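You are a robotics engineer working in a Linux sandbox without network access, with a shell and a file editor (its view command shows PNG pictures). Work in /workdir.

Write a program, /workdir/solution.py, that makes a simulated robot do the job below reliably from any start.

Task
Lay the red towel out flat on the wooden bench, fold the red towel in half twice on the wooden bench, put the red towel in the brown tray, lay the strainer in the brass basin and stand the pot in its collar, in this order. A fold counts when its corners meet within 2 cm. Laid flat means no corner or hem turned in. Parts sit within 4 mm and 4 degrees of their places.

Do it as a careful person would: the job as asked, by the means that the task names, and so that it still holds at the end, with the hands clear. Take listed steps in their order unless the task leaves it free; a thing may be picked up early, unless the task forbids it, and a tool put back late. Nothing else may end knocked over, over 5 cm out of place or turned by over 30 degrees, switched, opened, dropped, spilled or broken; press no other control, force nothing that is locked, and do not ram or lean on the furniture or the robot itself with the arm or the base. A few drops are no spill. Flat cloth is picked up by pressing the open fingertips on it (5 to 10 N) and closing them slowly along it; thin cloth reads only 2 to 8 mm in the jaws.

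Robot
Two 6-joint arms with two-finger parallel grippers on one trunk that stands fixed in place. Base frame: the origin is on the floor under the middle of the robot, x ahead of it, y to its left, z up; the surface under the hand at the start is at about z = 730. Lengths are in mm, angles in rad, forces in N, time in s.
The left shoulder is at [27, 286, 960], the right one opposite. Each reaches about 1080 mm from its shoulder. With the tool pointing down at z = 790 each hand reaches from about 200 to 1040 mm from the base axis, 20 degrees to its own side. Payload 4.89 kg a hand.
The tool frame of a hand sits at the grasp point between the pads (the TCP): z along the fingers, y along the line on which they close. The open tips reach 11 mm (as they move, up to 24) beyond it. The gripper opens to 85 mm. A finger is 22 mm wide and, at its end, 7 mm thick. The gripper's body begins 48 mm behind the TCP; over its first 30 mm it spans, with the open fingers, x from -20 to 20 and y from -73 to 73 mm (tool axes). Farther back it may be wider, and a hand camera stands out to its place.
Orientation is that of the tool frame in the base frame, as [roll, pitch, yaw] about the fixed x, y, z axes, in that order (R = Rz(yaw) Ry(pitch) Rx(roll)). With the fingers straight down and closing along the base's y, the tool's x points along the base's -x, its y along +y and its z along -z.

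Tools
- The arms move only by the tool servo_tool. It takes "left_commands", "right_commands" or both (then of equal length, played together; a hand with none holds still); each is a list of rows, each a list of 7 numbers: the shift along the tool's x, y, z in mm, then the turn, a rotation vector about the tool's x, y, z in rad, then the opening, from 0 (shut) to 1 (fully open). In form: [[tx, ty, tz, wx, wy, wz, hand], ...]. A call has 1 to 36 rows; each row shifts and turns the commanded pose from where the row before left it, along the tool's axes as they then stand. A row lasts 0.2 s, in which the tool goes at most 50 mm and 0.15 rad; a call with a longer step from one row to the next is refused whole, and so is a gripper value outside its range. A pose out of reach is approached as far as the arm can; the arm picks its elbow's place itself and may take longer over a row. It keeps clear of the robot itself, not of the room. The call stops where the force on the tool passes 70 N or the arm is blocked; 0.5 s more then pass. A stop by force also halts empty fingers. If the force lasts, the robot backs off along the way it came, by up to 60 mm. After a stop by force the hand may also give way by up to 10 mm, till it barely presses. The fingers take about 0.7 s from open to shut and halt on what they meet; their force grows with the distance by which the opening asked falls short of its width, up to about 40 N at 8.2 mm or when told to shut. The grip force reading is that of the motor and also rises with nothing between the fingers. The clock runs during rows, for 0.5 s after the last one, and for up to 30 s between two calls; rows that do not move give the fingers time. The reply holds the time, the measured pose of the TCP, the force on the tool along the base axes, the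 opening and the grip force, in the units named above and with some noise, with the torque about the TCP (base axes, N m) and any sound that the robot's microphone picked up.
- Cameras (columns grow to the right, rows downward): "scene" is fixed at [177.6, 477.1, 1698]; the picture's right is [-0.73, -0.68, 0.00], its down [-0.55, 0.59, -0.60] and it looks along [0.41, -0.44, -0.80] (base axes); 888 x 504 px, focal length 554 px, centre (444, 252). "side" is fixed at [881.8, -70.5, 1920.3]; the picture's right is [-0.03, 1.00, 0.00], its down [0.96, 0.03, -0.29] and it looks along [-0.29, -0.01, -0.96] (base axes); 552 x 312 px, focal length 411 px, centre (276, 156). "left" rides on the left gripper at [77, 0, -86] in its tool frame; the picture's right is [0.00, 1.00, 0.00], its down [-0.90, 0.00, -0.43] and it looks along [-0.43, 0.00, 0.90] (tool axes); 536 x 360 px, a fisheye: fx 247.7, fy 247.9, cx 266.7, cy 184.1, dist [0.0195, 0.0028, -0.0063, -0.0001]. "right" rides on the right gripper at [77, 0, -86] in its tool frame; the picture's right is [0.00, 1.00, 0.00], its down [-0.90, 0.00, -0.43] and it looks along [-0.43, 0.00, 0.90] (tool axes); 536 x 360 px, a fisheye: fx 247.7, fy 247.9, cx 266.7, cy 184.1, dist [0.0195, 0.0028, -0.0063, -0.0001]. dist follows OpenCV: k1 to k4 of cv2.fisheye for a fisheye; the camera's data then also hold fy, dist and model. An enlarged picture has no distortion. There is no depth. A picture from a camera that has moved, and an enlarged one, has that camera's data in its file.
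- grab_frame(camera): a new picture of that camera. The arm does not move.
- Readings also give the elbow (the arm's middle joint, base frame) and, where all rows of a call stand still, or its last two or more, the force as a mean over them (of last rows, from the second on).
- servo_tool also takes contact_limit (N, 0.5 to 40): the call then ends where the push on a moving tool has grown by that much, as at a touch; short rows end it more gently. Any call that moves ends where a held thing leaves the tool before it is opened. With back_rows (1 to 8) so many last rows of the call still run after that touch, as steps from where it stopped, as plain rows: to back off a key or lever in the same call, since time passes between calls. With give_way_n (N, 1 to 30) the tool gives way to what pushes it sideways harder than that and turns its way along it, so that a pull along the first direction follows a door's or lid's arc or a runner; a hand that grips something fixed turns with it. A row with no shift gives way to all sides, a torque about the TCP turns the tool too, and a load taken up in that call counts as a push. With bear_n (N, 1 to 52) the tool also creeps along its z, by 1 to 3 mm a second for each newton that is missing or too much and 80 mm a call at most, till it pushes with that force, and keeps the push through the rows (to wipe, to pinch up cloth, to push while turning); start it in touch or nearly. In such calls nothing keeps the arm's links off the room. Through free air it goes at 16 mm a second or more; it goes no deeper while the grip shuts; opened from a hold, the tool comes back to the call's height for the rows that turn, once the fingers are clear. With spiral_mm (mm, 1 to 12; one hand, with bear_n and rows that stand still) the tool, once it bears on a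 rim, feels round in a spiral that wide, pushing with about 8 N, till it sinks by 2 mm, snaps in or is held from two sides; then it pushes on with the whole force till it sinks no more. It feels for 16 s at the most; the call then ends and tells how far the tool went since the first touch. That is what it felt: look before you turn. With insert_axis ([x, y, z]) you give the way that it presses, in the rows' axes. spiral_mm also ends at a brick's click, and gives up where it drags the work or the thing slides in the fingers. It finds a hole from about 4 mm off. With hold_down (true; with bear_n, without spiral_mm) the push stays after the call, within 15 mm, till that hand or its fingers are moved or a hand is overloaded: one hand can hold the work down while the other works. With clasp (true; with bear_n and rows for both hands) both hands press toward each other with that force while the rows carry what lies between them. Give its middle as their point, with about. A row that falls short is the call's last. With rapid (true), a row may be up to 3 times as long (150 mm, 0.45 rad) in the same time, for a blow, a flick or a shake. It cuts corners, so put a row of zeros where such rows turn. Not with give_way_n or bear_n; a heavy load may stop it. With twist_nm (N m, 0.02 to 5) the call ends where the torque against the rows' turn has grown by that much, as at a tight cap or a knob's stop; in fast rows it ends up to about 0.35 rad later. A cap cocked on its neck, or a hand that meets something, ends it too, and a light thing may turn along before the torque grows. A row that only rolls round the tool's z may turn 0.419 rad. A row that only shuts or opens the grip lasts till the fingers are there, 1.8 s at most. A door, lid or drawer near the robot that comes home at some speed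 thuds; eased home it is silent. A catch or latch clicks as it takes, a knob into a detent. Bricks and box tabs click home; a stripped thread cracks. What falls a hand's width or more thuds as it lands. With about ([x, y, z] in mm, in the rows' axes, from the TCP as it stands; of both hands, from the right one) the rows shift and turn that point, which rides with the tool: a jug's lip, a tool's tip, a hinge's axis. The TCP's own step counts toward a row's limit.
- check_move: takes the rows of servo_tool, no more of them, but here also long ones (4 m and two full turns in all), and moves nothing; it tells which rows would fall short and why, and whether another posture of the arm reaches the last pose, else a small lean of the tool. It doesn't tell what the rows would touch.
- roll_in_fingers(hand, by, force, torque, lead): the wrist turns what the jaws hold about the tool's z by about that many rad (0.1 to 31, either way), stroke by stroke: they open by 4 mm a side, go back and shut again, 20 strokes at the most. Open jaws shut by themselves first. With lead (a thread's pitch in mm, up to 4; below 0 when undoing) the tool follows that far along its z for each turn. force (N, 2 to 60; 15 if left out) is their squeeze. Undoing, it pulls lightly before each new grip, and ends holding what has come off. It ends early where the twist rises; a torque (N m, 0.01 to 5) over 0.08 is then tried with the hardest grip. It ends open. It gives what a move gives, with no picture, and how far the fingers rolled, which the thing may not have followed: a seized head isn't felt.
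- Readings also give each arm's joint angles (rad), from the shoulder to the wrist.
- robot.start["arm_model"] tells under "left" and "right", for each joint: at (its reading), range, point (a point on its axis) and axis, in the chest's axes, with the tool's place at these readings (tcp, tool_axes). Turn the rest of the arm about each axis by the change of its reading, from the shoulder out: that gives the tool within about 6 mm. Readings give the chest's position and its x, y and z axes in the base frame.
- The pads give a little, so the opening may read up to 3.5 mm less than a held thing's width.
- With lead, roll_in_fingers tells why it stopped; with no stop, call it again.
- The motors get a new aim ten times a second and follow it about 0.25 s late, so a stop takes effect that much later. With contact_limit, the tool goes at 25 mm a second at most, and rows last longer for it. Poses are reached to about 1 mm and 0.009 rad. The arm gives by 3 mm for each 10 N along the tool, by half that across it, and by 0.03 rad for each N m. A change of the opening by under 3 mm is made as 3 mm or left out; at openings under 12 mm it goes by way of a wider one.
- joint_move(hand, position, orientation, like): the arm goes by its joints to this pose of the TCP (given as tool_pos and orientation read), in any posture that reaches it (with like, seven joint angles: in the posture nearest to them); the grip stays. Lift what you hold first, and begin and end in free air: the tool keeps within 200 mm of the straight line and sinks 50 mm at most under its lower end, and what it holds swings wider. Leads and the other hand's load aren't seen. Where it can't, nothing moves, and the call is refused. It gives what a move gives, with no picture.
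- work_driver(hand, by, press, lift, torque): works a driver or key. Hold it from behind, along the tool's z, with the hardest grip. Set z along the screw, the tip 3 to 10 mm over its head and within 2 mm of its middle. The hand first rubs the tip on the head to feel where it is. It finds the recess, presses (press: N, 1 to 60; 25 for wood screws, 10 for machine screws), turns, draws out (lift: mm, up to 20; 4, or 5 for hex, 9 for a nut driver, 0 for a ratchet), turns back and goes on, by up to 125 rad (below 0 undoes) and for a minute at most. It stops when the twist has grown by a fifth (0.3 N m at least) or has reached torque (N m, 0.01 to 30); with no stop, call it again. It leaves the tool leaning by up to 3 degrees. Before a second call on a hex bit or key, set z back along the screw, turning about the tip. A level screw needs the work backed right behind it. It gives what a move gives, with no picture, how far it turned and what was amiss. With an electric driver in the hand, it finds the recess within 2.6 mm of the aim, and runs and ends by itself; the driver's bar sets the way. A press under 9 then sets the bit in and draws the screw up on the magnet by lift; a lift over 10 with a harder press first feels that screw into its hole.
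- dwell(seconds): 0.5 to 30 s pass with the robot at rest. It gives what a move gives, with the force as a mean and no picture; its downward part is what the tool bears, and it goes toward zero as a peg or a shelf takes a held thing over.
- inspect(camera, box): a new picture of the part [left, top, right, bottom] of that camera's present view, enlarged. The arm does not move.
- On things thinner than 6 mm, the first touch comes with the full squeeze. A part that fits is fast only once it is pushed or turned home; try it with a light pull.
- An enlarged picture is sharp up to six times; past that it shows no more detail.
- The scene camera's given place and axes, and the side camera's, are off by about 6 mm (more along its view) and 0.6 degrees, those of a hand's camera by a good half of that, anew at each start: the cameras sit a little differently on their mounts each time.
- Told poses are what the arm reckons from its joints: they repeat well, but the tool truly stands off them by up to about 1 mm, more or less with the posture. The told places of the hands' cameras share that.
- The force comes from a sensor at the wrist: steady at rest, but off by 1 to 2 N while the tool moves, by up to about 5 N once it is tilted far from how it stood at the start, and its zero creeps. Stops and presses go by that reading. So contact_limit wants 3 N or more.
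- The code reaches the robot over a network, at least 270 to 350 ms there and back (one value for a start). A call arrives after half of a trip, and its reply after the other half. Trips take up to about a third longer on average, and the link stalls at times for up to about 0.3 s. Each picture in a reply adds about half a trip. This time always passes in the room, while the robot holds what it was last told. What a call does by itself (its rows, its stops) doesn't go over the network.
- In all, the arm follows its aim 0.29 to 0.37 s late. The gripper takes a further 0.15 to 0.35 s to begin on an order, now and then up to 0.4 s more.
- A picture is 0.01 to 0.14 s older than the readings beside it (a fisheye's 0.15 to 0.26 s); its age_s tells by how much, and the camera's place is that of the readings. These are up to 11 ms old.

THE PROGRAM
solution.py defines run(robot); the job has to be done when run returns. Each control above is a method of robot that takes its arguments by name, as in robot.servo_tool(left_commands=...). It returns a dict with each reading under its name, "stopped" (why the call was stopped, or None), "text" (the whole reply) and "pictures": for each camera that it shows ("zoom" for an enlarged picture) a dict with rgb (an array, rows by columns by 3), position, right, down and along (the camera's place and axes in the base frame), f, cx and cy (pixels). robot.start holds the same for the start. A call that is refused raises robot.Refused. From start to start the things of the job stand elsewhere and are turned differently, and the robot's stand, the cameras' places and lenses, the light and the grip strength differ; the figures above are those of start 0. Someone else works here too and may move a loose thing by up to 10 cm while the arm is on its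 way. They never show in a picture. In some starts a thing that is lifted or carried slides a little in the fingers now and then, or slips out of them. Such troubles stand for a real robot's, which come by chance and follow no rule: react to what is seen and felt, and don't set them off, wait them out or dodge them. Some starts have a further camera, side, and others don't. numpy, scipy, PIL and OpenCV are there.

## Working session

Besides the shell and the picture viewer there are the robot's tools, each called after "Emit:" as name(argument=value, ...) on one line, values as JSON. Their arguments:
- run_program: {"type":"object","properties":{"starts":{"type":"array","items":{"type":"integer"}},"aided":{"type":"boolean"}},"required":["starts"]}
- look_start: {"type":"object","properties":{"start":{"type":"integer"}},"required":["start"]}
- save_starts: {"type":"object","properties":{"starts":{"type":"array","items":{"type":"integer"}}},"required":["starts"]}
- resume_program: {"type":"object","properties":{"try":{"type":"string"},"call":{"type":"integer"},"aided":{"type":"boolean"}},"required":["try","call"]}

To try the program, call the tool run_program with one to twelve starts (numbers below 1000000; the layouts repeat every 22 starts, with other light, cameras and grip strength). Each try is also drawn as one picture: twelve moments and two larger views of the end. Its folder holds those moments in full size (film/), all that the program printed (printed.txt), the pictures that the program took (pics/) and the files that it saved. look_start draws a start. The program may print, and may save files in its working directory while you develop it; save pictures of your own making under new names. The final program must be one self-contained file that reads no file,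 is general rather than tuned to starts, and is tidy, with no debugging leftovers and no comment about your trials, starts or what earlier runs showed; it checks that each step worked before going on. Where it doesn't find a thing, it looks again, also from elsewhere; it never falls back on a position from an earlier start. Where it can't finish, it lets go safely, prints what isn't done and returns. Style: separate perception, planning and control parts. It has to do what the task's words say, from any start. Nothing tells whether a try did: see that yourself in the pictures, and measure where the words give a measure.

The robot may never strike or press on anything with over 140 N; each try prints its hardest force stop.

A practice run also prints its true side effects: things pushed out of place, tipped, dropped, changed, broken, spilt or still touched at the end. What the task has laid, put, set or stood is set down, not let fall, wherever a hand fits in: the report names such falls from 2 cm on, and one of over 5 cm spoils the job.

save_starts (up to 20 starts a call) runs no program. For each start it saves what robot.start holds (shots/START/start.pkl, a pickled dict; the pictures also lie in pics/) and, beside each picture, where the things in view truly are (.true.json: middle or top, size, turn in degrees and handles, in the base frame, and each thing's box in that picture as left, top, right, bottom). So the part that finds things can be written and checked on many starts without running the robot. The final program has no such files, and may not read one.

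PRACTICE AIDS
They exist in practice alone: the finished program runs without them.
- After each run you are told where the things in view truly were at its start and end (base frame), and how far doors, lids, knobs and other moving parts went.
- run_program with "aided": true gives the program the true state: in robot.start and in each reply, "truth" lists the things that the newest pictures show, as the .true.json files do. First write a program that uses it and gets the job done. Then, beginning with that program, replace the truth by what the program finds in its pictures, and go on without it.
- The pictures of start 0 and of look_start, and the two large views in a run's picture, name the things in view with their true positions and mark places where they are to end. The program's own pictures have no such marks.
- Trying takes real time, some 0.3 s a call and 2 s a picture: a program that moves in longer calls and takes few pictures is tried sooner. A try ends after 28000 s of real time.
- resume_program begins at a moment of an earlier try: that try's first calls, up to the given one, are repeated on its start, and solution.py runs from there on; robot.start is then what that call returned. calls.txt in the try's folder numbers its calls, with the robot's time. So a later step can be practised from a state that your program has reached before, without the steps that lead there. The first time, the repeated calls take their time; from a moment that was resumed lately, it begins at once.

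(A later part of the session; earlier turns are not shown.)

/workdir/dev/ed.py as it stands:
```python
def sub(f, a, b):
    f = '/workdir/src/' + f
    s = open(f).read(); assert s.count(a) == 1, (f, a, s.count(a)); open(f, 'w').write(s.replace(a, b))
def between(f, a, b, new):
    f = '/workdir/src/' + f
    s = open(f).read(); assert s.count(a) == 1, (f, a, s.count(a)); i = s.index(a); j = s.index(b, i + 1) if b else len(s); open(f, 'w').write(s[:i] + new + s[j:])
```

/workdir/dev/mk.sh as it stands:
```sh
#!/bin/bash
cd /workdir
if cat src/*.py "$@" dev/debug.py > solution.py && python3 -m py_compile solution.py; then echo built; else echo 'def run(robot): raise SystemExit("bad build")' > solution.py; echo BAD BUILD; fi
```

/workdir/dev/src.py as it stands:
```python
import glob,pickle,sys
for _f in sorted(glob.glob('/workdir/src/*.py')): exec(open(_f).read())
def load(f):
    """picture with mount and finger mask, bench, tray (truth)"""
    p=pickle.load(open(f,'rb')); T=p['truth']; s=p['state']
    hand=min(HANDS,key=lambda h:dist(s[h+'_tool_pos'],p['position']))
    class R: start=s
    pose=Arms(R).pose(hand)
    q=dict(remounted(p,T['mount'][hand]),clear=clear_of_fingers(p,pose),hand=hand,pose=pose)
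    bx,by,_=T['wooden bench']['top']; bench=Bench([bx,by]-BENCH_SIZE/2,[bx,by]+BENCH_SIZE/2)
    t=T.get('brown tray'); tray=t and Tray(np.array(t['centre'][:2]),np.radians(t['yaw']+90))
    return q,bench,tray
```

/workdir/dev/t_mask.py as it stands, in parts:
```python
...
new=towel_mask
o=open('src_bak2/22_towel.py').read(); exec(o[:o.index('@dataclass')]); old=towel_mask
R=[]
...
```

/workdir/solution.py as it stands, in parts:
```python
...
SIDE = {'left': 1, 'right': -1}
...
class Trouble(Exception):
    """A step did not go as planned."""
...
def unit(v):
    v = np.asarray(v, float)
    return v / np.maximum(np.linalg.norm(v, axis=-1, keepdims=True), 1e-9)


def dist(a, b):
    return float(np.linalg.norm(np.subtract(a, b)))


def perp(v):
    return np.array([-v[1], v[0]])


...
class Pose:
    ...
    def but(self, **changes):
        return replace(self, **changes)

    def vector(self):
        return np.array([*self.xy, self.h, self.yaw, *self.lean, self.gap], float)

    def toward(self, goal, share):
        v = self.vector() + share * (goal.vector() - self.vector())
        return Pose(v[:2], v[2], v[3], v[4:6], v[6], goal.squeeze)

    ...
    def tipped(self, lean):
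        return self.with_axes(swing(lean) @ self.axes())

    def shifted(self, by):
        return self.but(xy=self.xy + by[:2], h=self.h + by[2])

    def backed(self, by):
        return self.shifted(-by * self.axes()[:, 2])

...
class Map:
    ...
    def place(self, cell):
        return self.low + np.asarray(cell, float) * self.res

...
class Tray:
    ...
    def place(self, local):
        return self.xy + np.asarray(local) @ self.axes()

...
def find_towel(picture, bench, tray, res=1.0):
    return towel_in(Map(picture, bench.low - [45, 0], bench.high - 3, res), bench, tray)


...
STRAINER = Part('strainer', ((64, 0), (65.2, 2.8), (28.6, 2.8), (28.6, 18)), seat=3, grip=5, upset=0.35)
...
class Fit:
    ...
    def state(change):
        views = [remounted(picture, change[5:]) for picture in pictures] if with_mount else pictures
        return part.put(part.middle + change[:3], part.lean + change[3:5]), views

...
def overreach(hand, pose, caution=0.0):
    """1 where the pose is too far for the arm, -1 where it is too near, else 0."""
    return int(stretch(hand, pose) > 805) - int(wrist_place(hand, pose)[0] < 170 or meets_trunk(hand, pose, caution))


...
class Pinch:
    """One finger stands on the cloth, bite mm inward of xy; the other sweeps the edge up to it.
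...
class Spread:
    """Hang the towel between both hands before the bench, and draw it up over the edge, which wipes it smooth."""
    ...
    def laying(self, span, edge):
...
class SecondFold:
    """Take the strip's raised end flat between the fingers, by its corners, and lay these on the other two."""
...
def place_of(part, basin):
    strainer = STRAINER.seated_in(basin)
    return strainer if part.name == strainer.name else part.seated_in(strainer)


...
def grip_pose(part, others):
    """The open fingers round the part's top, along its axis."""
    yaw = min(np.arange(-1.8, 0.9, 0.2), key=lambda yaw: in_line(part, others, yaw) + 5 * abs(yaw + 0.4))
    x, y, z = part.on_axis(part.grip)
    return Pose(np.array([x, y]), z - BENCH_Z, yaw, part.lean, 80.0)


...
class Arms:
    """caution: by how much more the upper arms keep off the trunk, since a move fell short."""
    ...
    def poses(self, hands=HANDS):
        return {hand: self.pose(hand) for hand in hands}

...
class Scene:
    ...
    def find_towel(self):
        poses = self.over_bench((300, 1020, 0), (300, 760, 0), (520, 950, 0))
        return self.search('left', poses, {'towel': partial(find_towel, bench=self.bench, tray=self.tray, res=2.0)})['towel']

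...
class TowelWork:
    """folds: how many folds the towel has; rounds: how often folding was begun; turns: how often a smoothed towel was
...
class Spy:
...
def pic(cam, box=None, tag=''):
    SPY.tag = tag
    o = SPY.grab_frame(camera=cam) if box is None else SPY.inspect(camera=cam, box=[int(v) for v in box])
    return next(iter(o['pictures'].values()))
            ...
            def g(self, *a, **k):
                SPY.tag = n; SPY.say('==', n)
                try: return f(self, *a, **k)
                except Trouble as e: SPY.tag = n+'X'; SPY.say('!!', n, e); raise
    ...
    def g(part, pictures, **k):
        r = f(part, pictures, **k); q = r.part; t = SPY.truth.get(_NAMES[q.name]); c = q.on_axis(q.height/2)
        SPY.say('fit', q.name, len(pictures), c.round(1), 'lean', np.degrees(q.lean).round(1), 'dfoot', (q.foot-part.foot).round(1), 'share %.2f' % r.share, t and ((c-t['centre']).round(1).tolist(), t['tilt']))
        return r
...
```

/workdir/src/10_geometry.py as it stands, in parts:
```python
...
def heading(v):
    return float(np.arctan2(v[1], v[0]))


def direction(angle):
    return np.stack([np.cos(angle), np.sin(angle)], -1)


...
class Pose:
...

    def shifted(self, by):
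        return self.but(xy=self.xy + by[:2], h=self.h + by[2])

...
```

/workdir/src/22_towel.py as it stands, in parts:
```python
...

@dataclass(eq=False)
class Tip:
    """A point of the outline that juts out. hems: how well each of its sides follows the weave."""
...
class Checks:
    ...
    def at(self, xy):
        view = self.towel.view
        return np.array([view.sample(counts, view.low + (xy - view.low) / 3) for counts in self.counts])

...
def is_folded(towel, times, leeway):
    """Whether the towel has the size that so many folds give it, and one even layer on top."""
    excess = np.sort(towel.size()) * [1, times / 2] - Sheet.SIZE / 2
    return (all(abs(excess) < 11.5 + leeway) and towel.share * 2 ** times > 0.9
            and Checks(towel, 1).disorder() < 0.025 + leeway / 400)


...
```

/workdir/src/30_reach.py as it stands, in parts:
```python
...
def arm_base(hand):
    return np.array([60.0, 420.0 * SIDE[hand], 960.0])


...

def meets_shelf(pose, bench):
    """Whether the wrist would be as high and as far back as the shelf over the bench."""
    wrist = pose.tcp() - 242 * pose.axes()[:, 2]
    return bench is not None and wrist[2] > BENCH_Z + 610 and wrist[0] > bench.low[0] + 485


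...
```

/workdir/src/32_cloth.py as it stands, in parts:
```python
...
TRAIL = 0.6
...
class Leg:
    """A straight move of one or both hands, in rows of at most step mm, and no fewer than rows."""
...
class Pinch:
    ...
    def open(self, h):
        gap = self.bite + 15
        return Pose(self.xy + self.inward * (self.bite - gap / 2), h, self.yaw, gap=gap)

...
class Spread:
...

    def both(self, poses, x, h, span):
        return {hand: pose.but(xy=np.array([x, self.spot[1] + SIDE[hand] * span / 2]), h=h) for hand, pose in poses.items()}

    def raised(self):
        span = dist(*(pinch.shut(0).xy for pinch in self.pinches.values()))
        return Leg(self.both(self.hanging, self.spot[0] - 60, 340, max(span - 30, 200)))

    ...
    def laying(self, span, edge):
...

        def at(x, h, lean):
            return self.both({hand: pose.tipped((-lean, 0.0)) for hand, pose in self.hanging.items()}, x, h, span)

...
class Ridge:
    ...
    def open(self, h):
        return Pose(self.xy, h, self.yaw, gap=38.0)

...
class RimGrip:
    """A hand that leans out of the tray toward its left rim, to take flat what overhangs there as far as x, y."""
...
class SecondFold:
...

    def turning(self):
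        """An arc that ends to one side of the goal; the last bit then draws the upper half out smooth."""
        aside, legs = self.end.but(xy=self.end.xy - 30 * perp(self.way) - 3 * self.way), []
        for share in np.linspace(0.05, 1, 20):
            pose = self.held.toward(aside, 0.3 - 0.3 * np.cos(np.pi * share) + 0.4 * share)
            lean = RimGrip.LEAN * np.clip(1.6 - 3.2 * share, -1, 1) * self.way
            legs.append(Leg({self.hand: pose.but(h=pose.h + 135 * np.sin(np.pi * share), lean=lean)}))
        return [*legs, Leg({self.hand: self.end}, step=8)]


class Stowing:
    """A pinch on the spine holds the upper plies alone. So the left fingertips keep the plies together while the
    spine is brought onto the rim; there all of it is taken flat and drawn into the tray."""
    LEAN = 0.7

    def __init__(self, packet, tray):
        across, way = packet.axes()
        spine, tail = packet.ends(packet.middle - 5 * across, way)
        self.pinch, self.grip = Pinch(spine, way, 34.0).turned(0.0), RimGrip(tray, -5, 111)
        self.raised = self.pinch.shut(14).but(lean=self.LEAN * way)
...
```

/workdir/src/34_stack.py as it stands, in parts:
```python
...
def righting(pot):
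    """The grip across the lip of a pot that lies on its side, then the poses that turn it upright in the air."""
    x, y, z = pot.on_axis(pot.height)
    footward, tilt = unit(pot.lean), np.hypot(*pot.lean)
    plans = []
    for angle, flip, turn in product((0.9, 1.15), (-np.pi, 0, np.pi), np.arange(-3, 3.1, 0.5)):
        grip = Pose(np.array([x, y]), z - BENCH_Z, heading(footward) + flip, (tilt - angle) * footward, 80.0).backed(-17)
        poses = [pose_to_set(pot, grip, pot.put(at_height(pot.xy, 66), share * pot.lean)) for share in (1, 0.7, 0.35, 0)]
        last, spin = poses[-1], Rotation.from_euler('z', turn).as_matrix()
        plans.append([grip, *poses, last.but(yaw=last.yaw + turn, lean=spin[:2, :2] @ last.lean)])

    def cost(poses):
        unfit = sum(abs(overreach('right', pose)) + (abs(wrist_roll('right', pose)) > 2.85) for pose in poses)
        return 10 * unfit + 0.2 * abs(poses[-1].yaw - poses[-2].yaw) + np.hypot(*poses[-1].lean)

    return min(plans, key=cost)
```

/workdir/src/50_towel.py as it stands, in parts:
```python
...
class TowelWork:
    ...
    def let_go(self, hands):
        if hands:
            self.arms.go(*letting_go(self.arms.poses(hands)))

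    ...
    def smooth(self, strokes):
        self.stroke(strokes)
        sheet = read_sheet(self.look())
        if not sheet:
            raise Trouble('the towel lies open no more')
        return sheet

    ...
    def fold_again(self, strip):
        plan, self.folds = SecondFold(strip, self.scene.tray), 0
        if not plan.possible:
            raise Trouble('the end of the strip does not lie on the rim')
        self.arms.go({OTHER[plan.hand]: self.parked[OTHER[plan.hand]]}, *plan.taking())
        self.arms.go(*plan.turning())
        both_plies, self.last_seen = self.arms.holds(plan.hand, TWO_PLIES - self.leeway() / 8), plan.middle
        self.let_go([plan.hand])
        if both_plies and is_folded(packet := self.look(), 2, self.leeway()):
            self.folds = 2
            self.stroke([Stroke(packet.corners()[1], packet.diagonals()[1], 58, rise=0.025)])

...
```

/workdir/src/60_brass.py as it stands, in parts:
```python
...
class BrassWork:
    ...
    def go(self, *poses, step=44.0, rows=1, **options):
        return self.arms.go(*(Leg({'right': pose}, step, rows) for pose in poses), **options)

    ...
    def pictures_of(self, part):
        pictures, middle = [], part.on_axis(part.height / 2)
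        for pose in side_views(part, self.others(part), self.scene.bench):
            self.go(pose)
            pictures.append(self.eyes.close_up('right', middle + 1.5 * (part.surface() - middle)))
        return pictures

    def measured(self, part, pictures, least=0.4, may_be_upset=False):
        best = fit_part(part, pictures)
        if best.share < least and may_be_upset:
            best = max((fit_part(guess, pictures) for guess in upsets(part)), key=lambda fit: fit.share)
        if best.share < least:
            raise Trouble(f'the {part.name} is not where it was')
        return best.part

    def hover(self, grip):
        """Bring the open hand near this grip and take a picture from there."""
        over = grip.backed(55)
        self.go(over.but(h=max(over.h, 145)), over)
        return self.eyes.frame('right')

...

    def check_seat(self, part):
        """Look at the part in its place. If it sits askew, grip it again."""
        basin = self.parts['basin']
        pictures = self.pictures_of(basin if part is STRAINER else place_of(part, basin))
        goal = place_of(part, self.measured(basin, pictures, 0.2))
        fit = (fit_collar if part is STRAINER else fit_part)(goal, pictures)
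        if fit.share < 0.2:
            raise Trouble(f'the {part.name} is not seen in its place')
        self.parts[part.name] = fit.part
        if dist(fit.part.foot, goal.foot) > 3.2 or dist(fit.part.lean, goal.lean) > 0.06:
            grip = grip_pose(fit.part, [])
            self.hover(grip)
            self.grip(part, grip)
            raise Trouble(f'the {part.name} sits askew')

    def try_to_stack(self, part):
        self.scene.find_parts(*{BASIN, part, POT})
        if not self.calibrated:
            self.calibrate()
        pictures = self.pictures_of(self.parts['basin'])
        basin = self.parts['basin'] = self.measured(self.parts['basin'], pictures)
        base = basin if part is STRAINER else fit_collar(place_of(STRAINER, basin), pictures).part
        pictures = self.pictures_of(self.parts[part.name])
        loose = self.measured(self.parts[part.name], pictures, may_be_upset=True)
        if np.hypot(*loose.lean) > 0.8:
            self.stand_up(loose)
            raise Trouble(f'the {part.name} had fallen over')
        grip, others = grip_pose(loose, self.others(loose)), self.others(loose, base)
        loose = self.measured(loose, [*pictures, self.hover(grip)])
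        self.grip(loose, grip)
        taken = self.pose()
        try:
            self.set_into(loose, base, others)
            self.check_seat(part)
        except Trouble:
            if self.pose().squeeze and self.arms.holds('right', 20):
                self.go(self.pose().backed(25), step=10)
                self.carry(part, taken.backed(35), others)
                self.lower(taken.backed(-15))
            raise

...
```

View /workdir/dev/m.png

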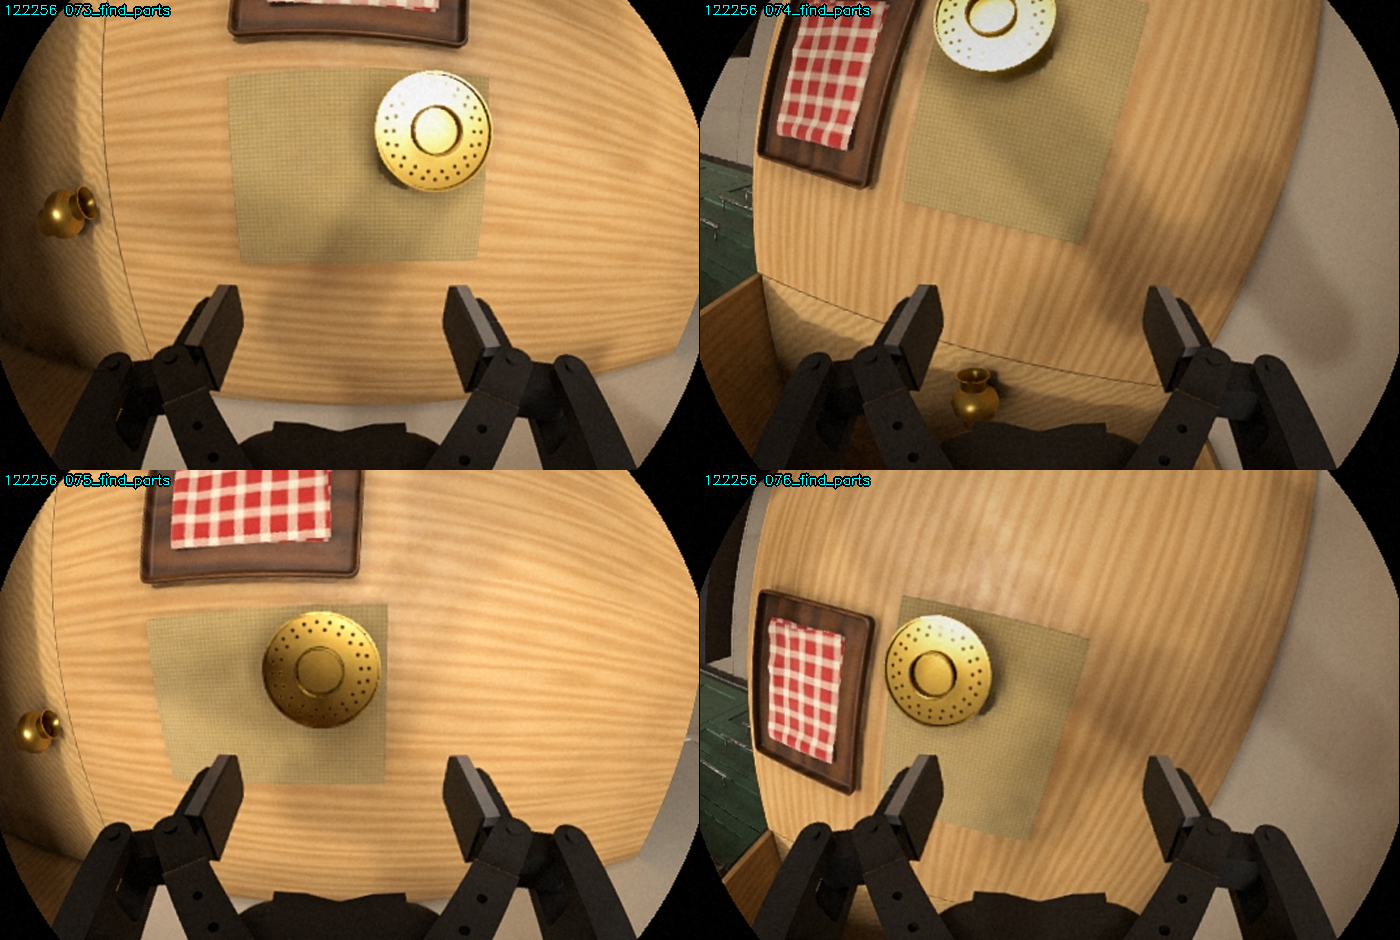

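```bash
cd /workdir; python3 - <<'E'
exec(open('dev/ed.py').read())
between('32_cloth.py','''    def turning(self):''','''class Stowing:''','''    def turning(self):
        """An arc that keeps toward the crease, so that the loose side does not flop; the last bit draws it out smooth."""
        creaseward = -perp(self.way)
        aside, legs = self.end.but(xy=self.end.xy + 30 * creaseward - 3 * self.way), []
        for share in np.linspace(0.05, 1, 20):
            pose = self.held.toward(aside, 0.3 - 0.3 * np.cos(np.pi * share) + 0.4 * share)
            lean = RimGrip.LEAN * np.clip(1.6 - 3.2 * share, -1, 1) * self.way
            bulge = np.sin(np.pi * share) * np.array([*22 * creaseward, 135])
            legs.append(Leg({self.hand: pose.but(lean=lean).shifted(bulge)}))
        return [*legs, Leg({self.hand: self.end}, step=8)]

    def leaving(self):
        """Open the hand and slide it out past the corners: its lower finger lays out one that has curled under."""
        opened = self.end.but(xy=self.end.xy - 8 * self.way, h=self.end.h + 5, gap=20.0)
        out = opened.but(xy=opened.xy + 65 * perp(self.way))
        return [Leg({self.hand: opened}, rows=5), Leg({self.hand: out}, step=6), Leg({self.hand: out.backed(70)})]


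''')
sub('50_towel.py','''        self.let_go([plan.hand])
        if both_plies''','''        self.arms.go(*plan.leaving())
        if both_plies''')
between('32_cloth.py','''    def both(self, poses, x, h, span):''','''    def raised(self):''','''    def both(self, poses, x, h, span, aside=0.0):
        return {hand: pose.but(xy=np.array([x, self.spot[1] + aside + SIDE[hand] * span / 2]), h=h)
                for hand, pose in poses.items()}

''')
between('32_cloth.py','''        def at(x, h, lean):''','''@dataclass
class Stroke''','''        def at(x, h, lean, aside=0.0):
            return self.both({hand: pose.tipped((-lean, 0.0)) for hand, pose in self.hanging.items()}, x, h, span, aside)

        before_edge = partial(at, edge - 45, lean=0.3, aside=min(0, beside_shoulder(edge - 45) - span / 2 - self.spot[1]))
        return [Leg(at(self.spot[0] - 100, drop + 30, 0.0)), Leg(before_edge(drop + 30), step=35),
                Leg(before_edge(drop + 30), rows=2), Leg(before_edge(75)), Leg(at(edge - 15, 61, 0.4), step=20),
                Leg(at(edge + 40, 35, TRAIL), step=21), Leg(at(end - 30, 28, TRAIL), step=30),
                Leg(self.both(self.landing, end, 10, span), step=20)]


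''')
sub('30_reach.py','''def meets_shelf(''','''def beside_shoulder(x):
    """The greatest y at which the left hand, this far ahead, keeps off its own shoulder."""
    base = arm_base('left')
    return base[1] - np.sqrt(max(0, 205 ** 2 - (x - base[0]) ** 2))


def meets_shelf(''')
sub('22_towel.py','< 0.025 + leeway / 400','< 0.037 + leeway / 500')
between('60_brass.py','''    def check_seat(self, part):''','''    def try_to_stack(''','''    def misfit(self, part):
        """Look at the part in its place. Returns the shift and the angle that it lacks."""
        basin = self.parts['basin']
        pictures = self.pictures_of(basin if part is STRAINER else place_of(part, basin))
        goal = place_of(part, self.measured(basin, pictures, 0.2))
        fit = (fit_collar if part is STRAINER else fit_part)(goal, pictures)
        if fit.share < 0.2:
            raise Trouble(f'the {part.name} is not seen in its place')
        self.parts[part.name] = fit.part
        return goal.foot - fit.part.foot, dist(goal.lean, fit.part.lean)

    def check_seat(self, part):
        """A part that sits level but to one side is slid to the middle; one that sits askew is gripped again."""
        for slid in (False, True):
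            shift, tilt = self.misfit(part)
            if tilt < 0.06 and np.linalg.norm(shift) < (3.8 if slid else 2.9):
                return
            grip = grip_pose(self.parts[part.name], [])
            self.hover(grip)
            self.grip(part, grip)
            if slid or tilt >= 0.06 or abs(shift[2]) > 2.5:
                raise Trouble(f'the {part.name} sits askew')
            self.go(self.pose().but(xy=grip.xy + shift[:2]).backed(1), rows=4)
            self.let_go()

''')
E
cat dev/ed.py; diff -r src src_bak9 | grep -c .; sed -n '/class Spread/,/^class Stroke/p' src/32_cloth.py | tail -32; cat dev/lim3.py; dev/mk.sh; python3 -m pyflakes solution.py 2>/dev/null | head; python3 dev/summ2.py | head -22
```

```text
def sub(f, a, b):
    f = '/workdir/src/' + f
    s = open(f).read(); assert s.count(a) == 1, (f, a, s.count(a)); open(f, 'w').write(s.replace(a, b))
def between(f, a, b, new):
    f = '/workdir/src/' + f
    s = open(f).read(); assert s.count(a) == 1, (f, a, s.count(a)); i = s.index(a); j = s.index(b, i + 1) if b else len(s); open(f, 'w').write(s[:i] + new + s[j:])
88
            taking, self.hanging[hand], self.landing[hand] = untwisted(hand, [
                Pose(pinch.xy, 0.0, yaw), Pose(xy - [350, 0], 330, yaw + twist, (0.0, 0.8 * slant), 0.0),
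                Pose(xy, 0.0, yaw + twist - slant, -TRAIL * direction(-slant), 0.0)])
            self.pinches[hand] = replace(pinch, yaw=taking.yaw)

    def both(self, poses, x, h, span, aside=0.0):
        return {hand: pose.but(xy=np.array([x, self.spot[1] + aside + SIDE[hand] * span / 2]), h=h)
                for hand, pose in poses.items()}

    def raised(self):
        span = dist(*(pinch.shut(0).xy for pinch in self.pinches.values()))
        return Leg(self.both(self.hanging, self.spot[0] - 60, 340, max(span - 30, 200)))

    def stretched(self):
        return Leg(self.both(self.hanging, self.spot[0] - 60, 340, 525), step=4)

    def laying(self, span, edge):
        drop = np.clip(LONG * SHORT / (span + 55) - 30, 260, 385)
        end = max(self.spot[0] + drop / 2 - 15, edge + drop + 50)

        def at(x, h, lean, aside=0.0):
            return self.both({hand: pose.tipped((-lean, 0.0)) for hand, pose in self.hanging.items()}, x, h, span, aside)

        before_edge = partial(at, edge - 45, lean=0.3, aside=min(0, beside_shoulder(edge - 45) - span / 2 - self.spot[1]))
        return [Leg(at(self.spot[0] - 100, drop + 30, 0.0)), Leg(before_edge(drop + 30), step=35),
                Leg(before_edge(drop + 30), rows=2), Leg(before_edge(75)), Leg(at(edge - 15, 61, 0.4), step=20),
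                Leg(at(edge + 40, 35, TRAIL), step=21), Leg(at(end - 30, 28, TRAIL), step=30),
                Leg(self.both(self.landing, end, 10, span), step=20)]


@dataclass
class Stroke:
def near(w, xy, yaw, hand='left', d=130, lean=.55):
    a = w.arms; P = Pose(np.zeros(2), 0, yaw, lean*direction(yaw))
    ray = P.axes() @ unit([-.12, 0, 1]); P = P.shifted(np.array([*xy, 735]) - (d+75)*ray - P.camera())
    a.go({**w.parked, hand: P.but(h=P.h+60)}, {hand: P}); SPY.tag = 'z'; return w.eyes.close_up(hand, circle(xy, 45, 5))
_go = Arms.go
def _go2(self, *legs, **k):
    if SPY.tag == 'fold_again' and len(legs) == 8:
        hand = next(iter(legs[1].goals)); _go(self, *legs[:4]); pic(hand, [117, 70, 417, 290], 'rdy'); r = _go(self, *legs[4:]); pic(hand, [117, 70, 417, 290], 'held'); SPY.tag = 'fold_again'; return r
    return _go(self, *legs, **k)
Arms.go = _go2
_step = TowelWork.step
def _limited(self):
    if SPY.state['time'] > TMAX and not self.folds: raise RuntimeError('time')
    return _step(self)
TowelWork.step = _limited
TMAX = 750
built
0 [581, 152, 1004] [378, -630, 1019] B [728, -120] T [654, 333] tray [451, -402] bas [680, -301] str [707, -528] pot [827, -356] [0, 0, 0]
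1 [546, 123, 984] [517, -431, 1087] B [728, -270] T [614, 176] tray [455, -458] bas [698, -500] str [824, -709] pot [838, -556] [0, 0, 0]
2 [607, 106, 1036] [321, -707, 1010] B [678, -270] T [581, 140] tray [416, -580] bas [656, -464] str [655, -636] pot [812, -636] [0, 0, 0]
3 [555, 77, 1066] [341, -701, 1014] B [678, -270] T [548, 148] tray [410, -521] bas [643, -453] str [672, -623] pot [804, -517] [0, 0, 0]
4 [506, 313, 1089] [686, -211, 1012] B [828, -20] T [759, 406] tray [549, -268] bas [783, -236] str [791, -408] pot [932, -419] [0, 0, 0]
5 [585, 176, 1055] [649, -371, 1038] B [628, -170] T [515, 289] tray [355, -435] bas [586, -349] str [646, -577] pot [743, -405] [0, 0, 0]
6 [551, 100, 1006] [368, -703, 1028] B [678, -270] T [550, 152] tray [420, -506] bas [657, -364] str [648, -606] pot [810, -588] [0, 0, 0]
7 [472, -35, 1002] [479, -543, 1020] B [628, -370] T [537, 93] tray [343, -623] bas [590, -547] str [601, -719] pot [723, -694] [0, 0, 0]
8 [589, 121, 1065] [570, -498, 1009] B [678, -270] T [627, 179] tray [401, -517] bas [622, -408] str [714, -660] pot [821, -514] [0, 0, 9]
9 [643, 70, 990] [339, -694, 1033] B [728, -270] T [589, 153] tray [451, -518] bas [705, -394] str [690, -613] pot [826, -633] [0, 0, 0]
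10 [523, 199, 1073] [511, -353, 1072] B [678, -170] T [560, 224] tray [404, -455] bas [641, -263] str [698, -571] pot [798, -407] [5, 0, 0]
11 [557, 48, 1050] [340, -741, 1001] B [678, -320] T [530, 144] tray [418, -618] bas [637, -505] str [643, -744] pot [758, -595] [0, 0, 0]
12 [559, 36, 1020] [331, -728, 985] B [728, -320] T [595, 97] tray [456, -517] bas [679, -539] str [680, -711] pot [834, -720] [0, 0, 0]
13 [560, -18, 1005] [416, -858, 989] B [678, -320] T [591, 122] tray [399, -509] bas [655, -453] str [634, -756] pot [774, -618] [0, 4, 0]
14 [473, -39, 1008] [318, -734, 986] B [628, -320] T [494, 95] tray [362, -573] bas [592, -478] str [586, -686] pot [744, -608] [0, 0, 0]
15 [557, 55, 1023] [642, -479, 1052] B [678, -270] T [558, 185] tray [399, -504] bas [629, -437] str [658, -650] pot [813, -542] [0, 0, 13]
16 [649, 132, 1001] [635, -390, 1091] B [678, -170] T [547, 225] tray [419, -445] bas [645, -373] str [640, -529] pot [827, -474] [0, 0, 13]
17 [557, 60, 1027] [555, -477, 1075] B [728, -270] T [575, 161] tray [453, -531] bas [701, -401] str [707, -705] pot [872, -617] [0, 4, 11]
18 [560, 0, 1078] [536, -592, 1004] B [628, -270] T [496, 198] tray [374, -524] bas [606, -479] str [604, -651] pot [742, -665] [0, 0, 0]
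19 [560, 30, 1076] [162, -778, 1003] B [678, -370] T [622, 61] tray [391, -663] bas [657, -512] str [628, -723] pot [787, -681] [0, 0, 0]
20 [645, 37, 1013] [611, -520, 1066] B [628, -320] T [521, 123] tray [371, -543] bas [591, -486] str [617, -677] pot [779, -635] [0, 0, 13]
21 [550, 105, 1055] [351, -681, 984] B [728, -220] T [590, 205] tray [448, -450] bas [704, -419] str [717, -655] pot [860, -576] [0, 0, 0]
```

```bash
cd /workdir; cat > dev/lim4.py <<'E'
_step = TowelWork.step
def _limited(self):
    if SPY.state['time'] > TMAX and not self.folds: raise RuntimeError('time')
    return _step(self)
TowelWork.step = _limited
TMAX = 750
_gg = Arms.go
def _go3(self, *legs, **k):
    if SPY.tag == 'fold_again' and len(legs) == 3:
        pic('right', None, 'land'); SPY.tag = 'fold_again'
    return _gg(self, *legs, **k)
Arms.go = _go3
E
cat > dev/smoke.py <<'E'
exec(open('/workdir/dev/src.py').read())
q,b,tr=load(glob.glob('runs/122_start274/p028_*')[0]); t=find_towel(q,b,tr); p=SecondFold(t,tr)
for l in p.turning()[::3]+p.turning()[-2:]+p.leaving(): print(l.goals['right'].vector().round(2), overreach('right',l.goals['right']))
s=Spread([Pinch(np.array([600.,350]),unit([-1,-1])),Pinch(np.array([600.,-50]),unit([-1,1]))],np.array([580.,155]),np.array([500.,150]))
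for l in s.laying(480,268): print([g.vector()[:3].round() for g in l.goals.values()])
E
python3 dev/smoke.py; dev/mk.sh dev/lim4.py; grep -c "def leaving" solution.py
```

```text
[ 3.2491e+02 -3.1188e+02  4.8980e+01  3.0000e-02  5.0000e-02  9.5000e-01
  0.0000e+00] 0
[ 3.4021e+02 -2.7002e+02  1.0653e+02  2.0000e-02  5.0000e-02  9.1000e-01
  0.0000e+00] -1
[ 3.5541e+02 -2.0827e+02  1.4646e+02  1.0000e-02  3.0000e-02  4.6000e-01
  0.0000e+00] 0
[ 3.6787e+02 -1.3519e+02  1.6000e+02 -1.0000e-02  0.0000e+00  0.0000e+00
  0.0000e+00] 0
[ 3.7554e+02 -6.1830e+01  1.4411e+02 -3.0000e-02 -3.0000e-02 -4.6000e-01
  0.0000e+00] 0
[ 3.7742e+02  6.9000e-01  1.0217e+02 -4.0000e-02 -5.0000e-02 -9.1000e-01
  0.0000e+00] 0
[ 3.7377e+02  4.3620e+01  4.3260e+01 -5.0000e-02 -5.0000e-02 -9.5000e-01
  0.0000e+00] 0
[ 3.7155e+02  5.2660e+01  2.2000e+01 -6.0000e-02 -5.0000e-02 -9.5000e-01
  0.0000e+00] 0
[ 3.4177e+02  5.7360e+01  2.2000e+01 -6.0000e-02 -5.0000e-02 -9.5000e-01
  0.0000e+00] 0
[ 3.4131e+02  4.9370e+01  2.7000e+01 -6.0000e-02 -5.0000e-02 -9.5000e-01
  2.0000e+01] 0
[ 2.7642e+02  5.3060e+01  2.7000e+01 -6.0000e-02 -5.0000e-02 -9.5000e-01
  2.0000e+01] 0
[ 2.7966e+02  1.0991e+02  6.7720e+01 -6.0000e-02 -5.0000e-02 -9.5000e-01
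  2.0000e+01] 0
[array([480., 395., 290.]), array([480., -85., 290.])]
[array([223., 296., 290.]), array([ 223., -184.,  290.])]
[array([223., 296., 290.]), array([ 223., -184.,  290.])]
[array([223., 296.,  75.]), array([ 223., -184.,   75.])]
[array([253., 395.,  61.]), array([253., -85.,  61.])]
[array([308., 395.,  35.]), array([308., -85.,  35.])]
[array([665., 395.,  28.]), array([665., -85.,  28.])]
[array([695., 395.,  10.]), array([695., -85.,  10.])]
built
1
```

```bash
cd /workdir; python3 - <<'E'
exec(open('dev/ed.py').read())
sub('32_cloth.py','''        """Open the hand and slide it out past the corners: its lower finger lays out one that has curled under."""
''','''        """Open the hand and swing it out past the corners: its lower finger lays out one that has curled under."""
''')
sub('32_cloth.py','''        out = opened.but(xy=opened.xy + 65 * perp(self.way))
''','''        out = opened.but(xy=opened.xy + 65 * perp(self.way)).spun(-0.3)
''')
sub('10_geometry.py','''    def shifted(self, by):''','''    def spun(self, angle):
        return self.but(yaw=self.yaw + angle, lean=np.hypot(*self.lean) * direction(heading(self.lean) + angle))

    def shifted(self, by):''')
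sub('34_stack.py','''        last, spin = poses[-1], Rotation.from_euler('z', turn).as_matrix()
        plans.append([grip, *poses, last.but(yaw=last.yaw + turn, lean=spin[:2, :2] @ last.lean)])
''','''        plans.append([grip, *poses, poses[-1].spun(turn)])
''')
E
python3 dev/smoke.py | sed -n 19,24p; dev/mk.sh dev/lim4.py; grep -c "def spun" solution.py
```

```text
[ 3.4131e+02  4.9370e+01  2.7000e+01 -6.0000e-02 -5.0000e-02 -9.5000e-01
  2.0000e+01] 0
[276.42  53.06  27.    -0.36  -0.33  -0.89  20.  ] 0
[296.31 106.42  67.72  -0.36  -0.33  -0.89  20.  ] 0
[array([480., 395., 290.]), array([480., -85., 290.])]
[array([223., 296., 290.]), array([ 223., -184.,  290.])]
built
1
```

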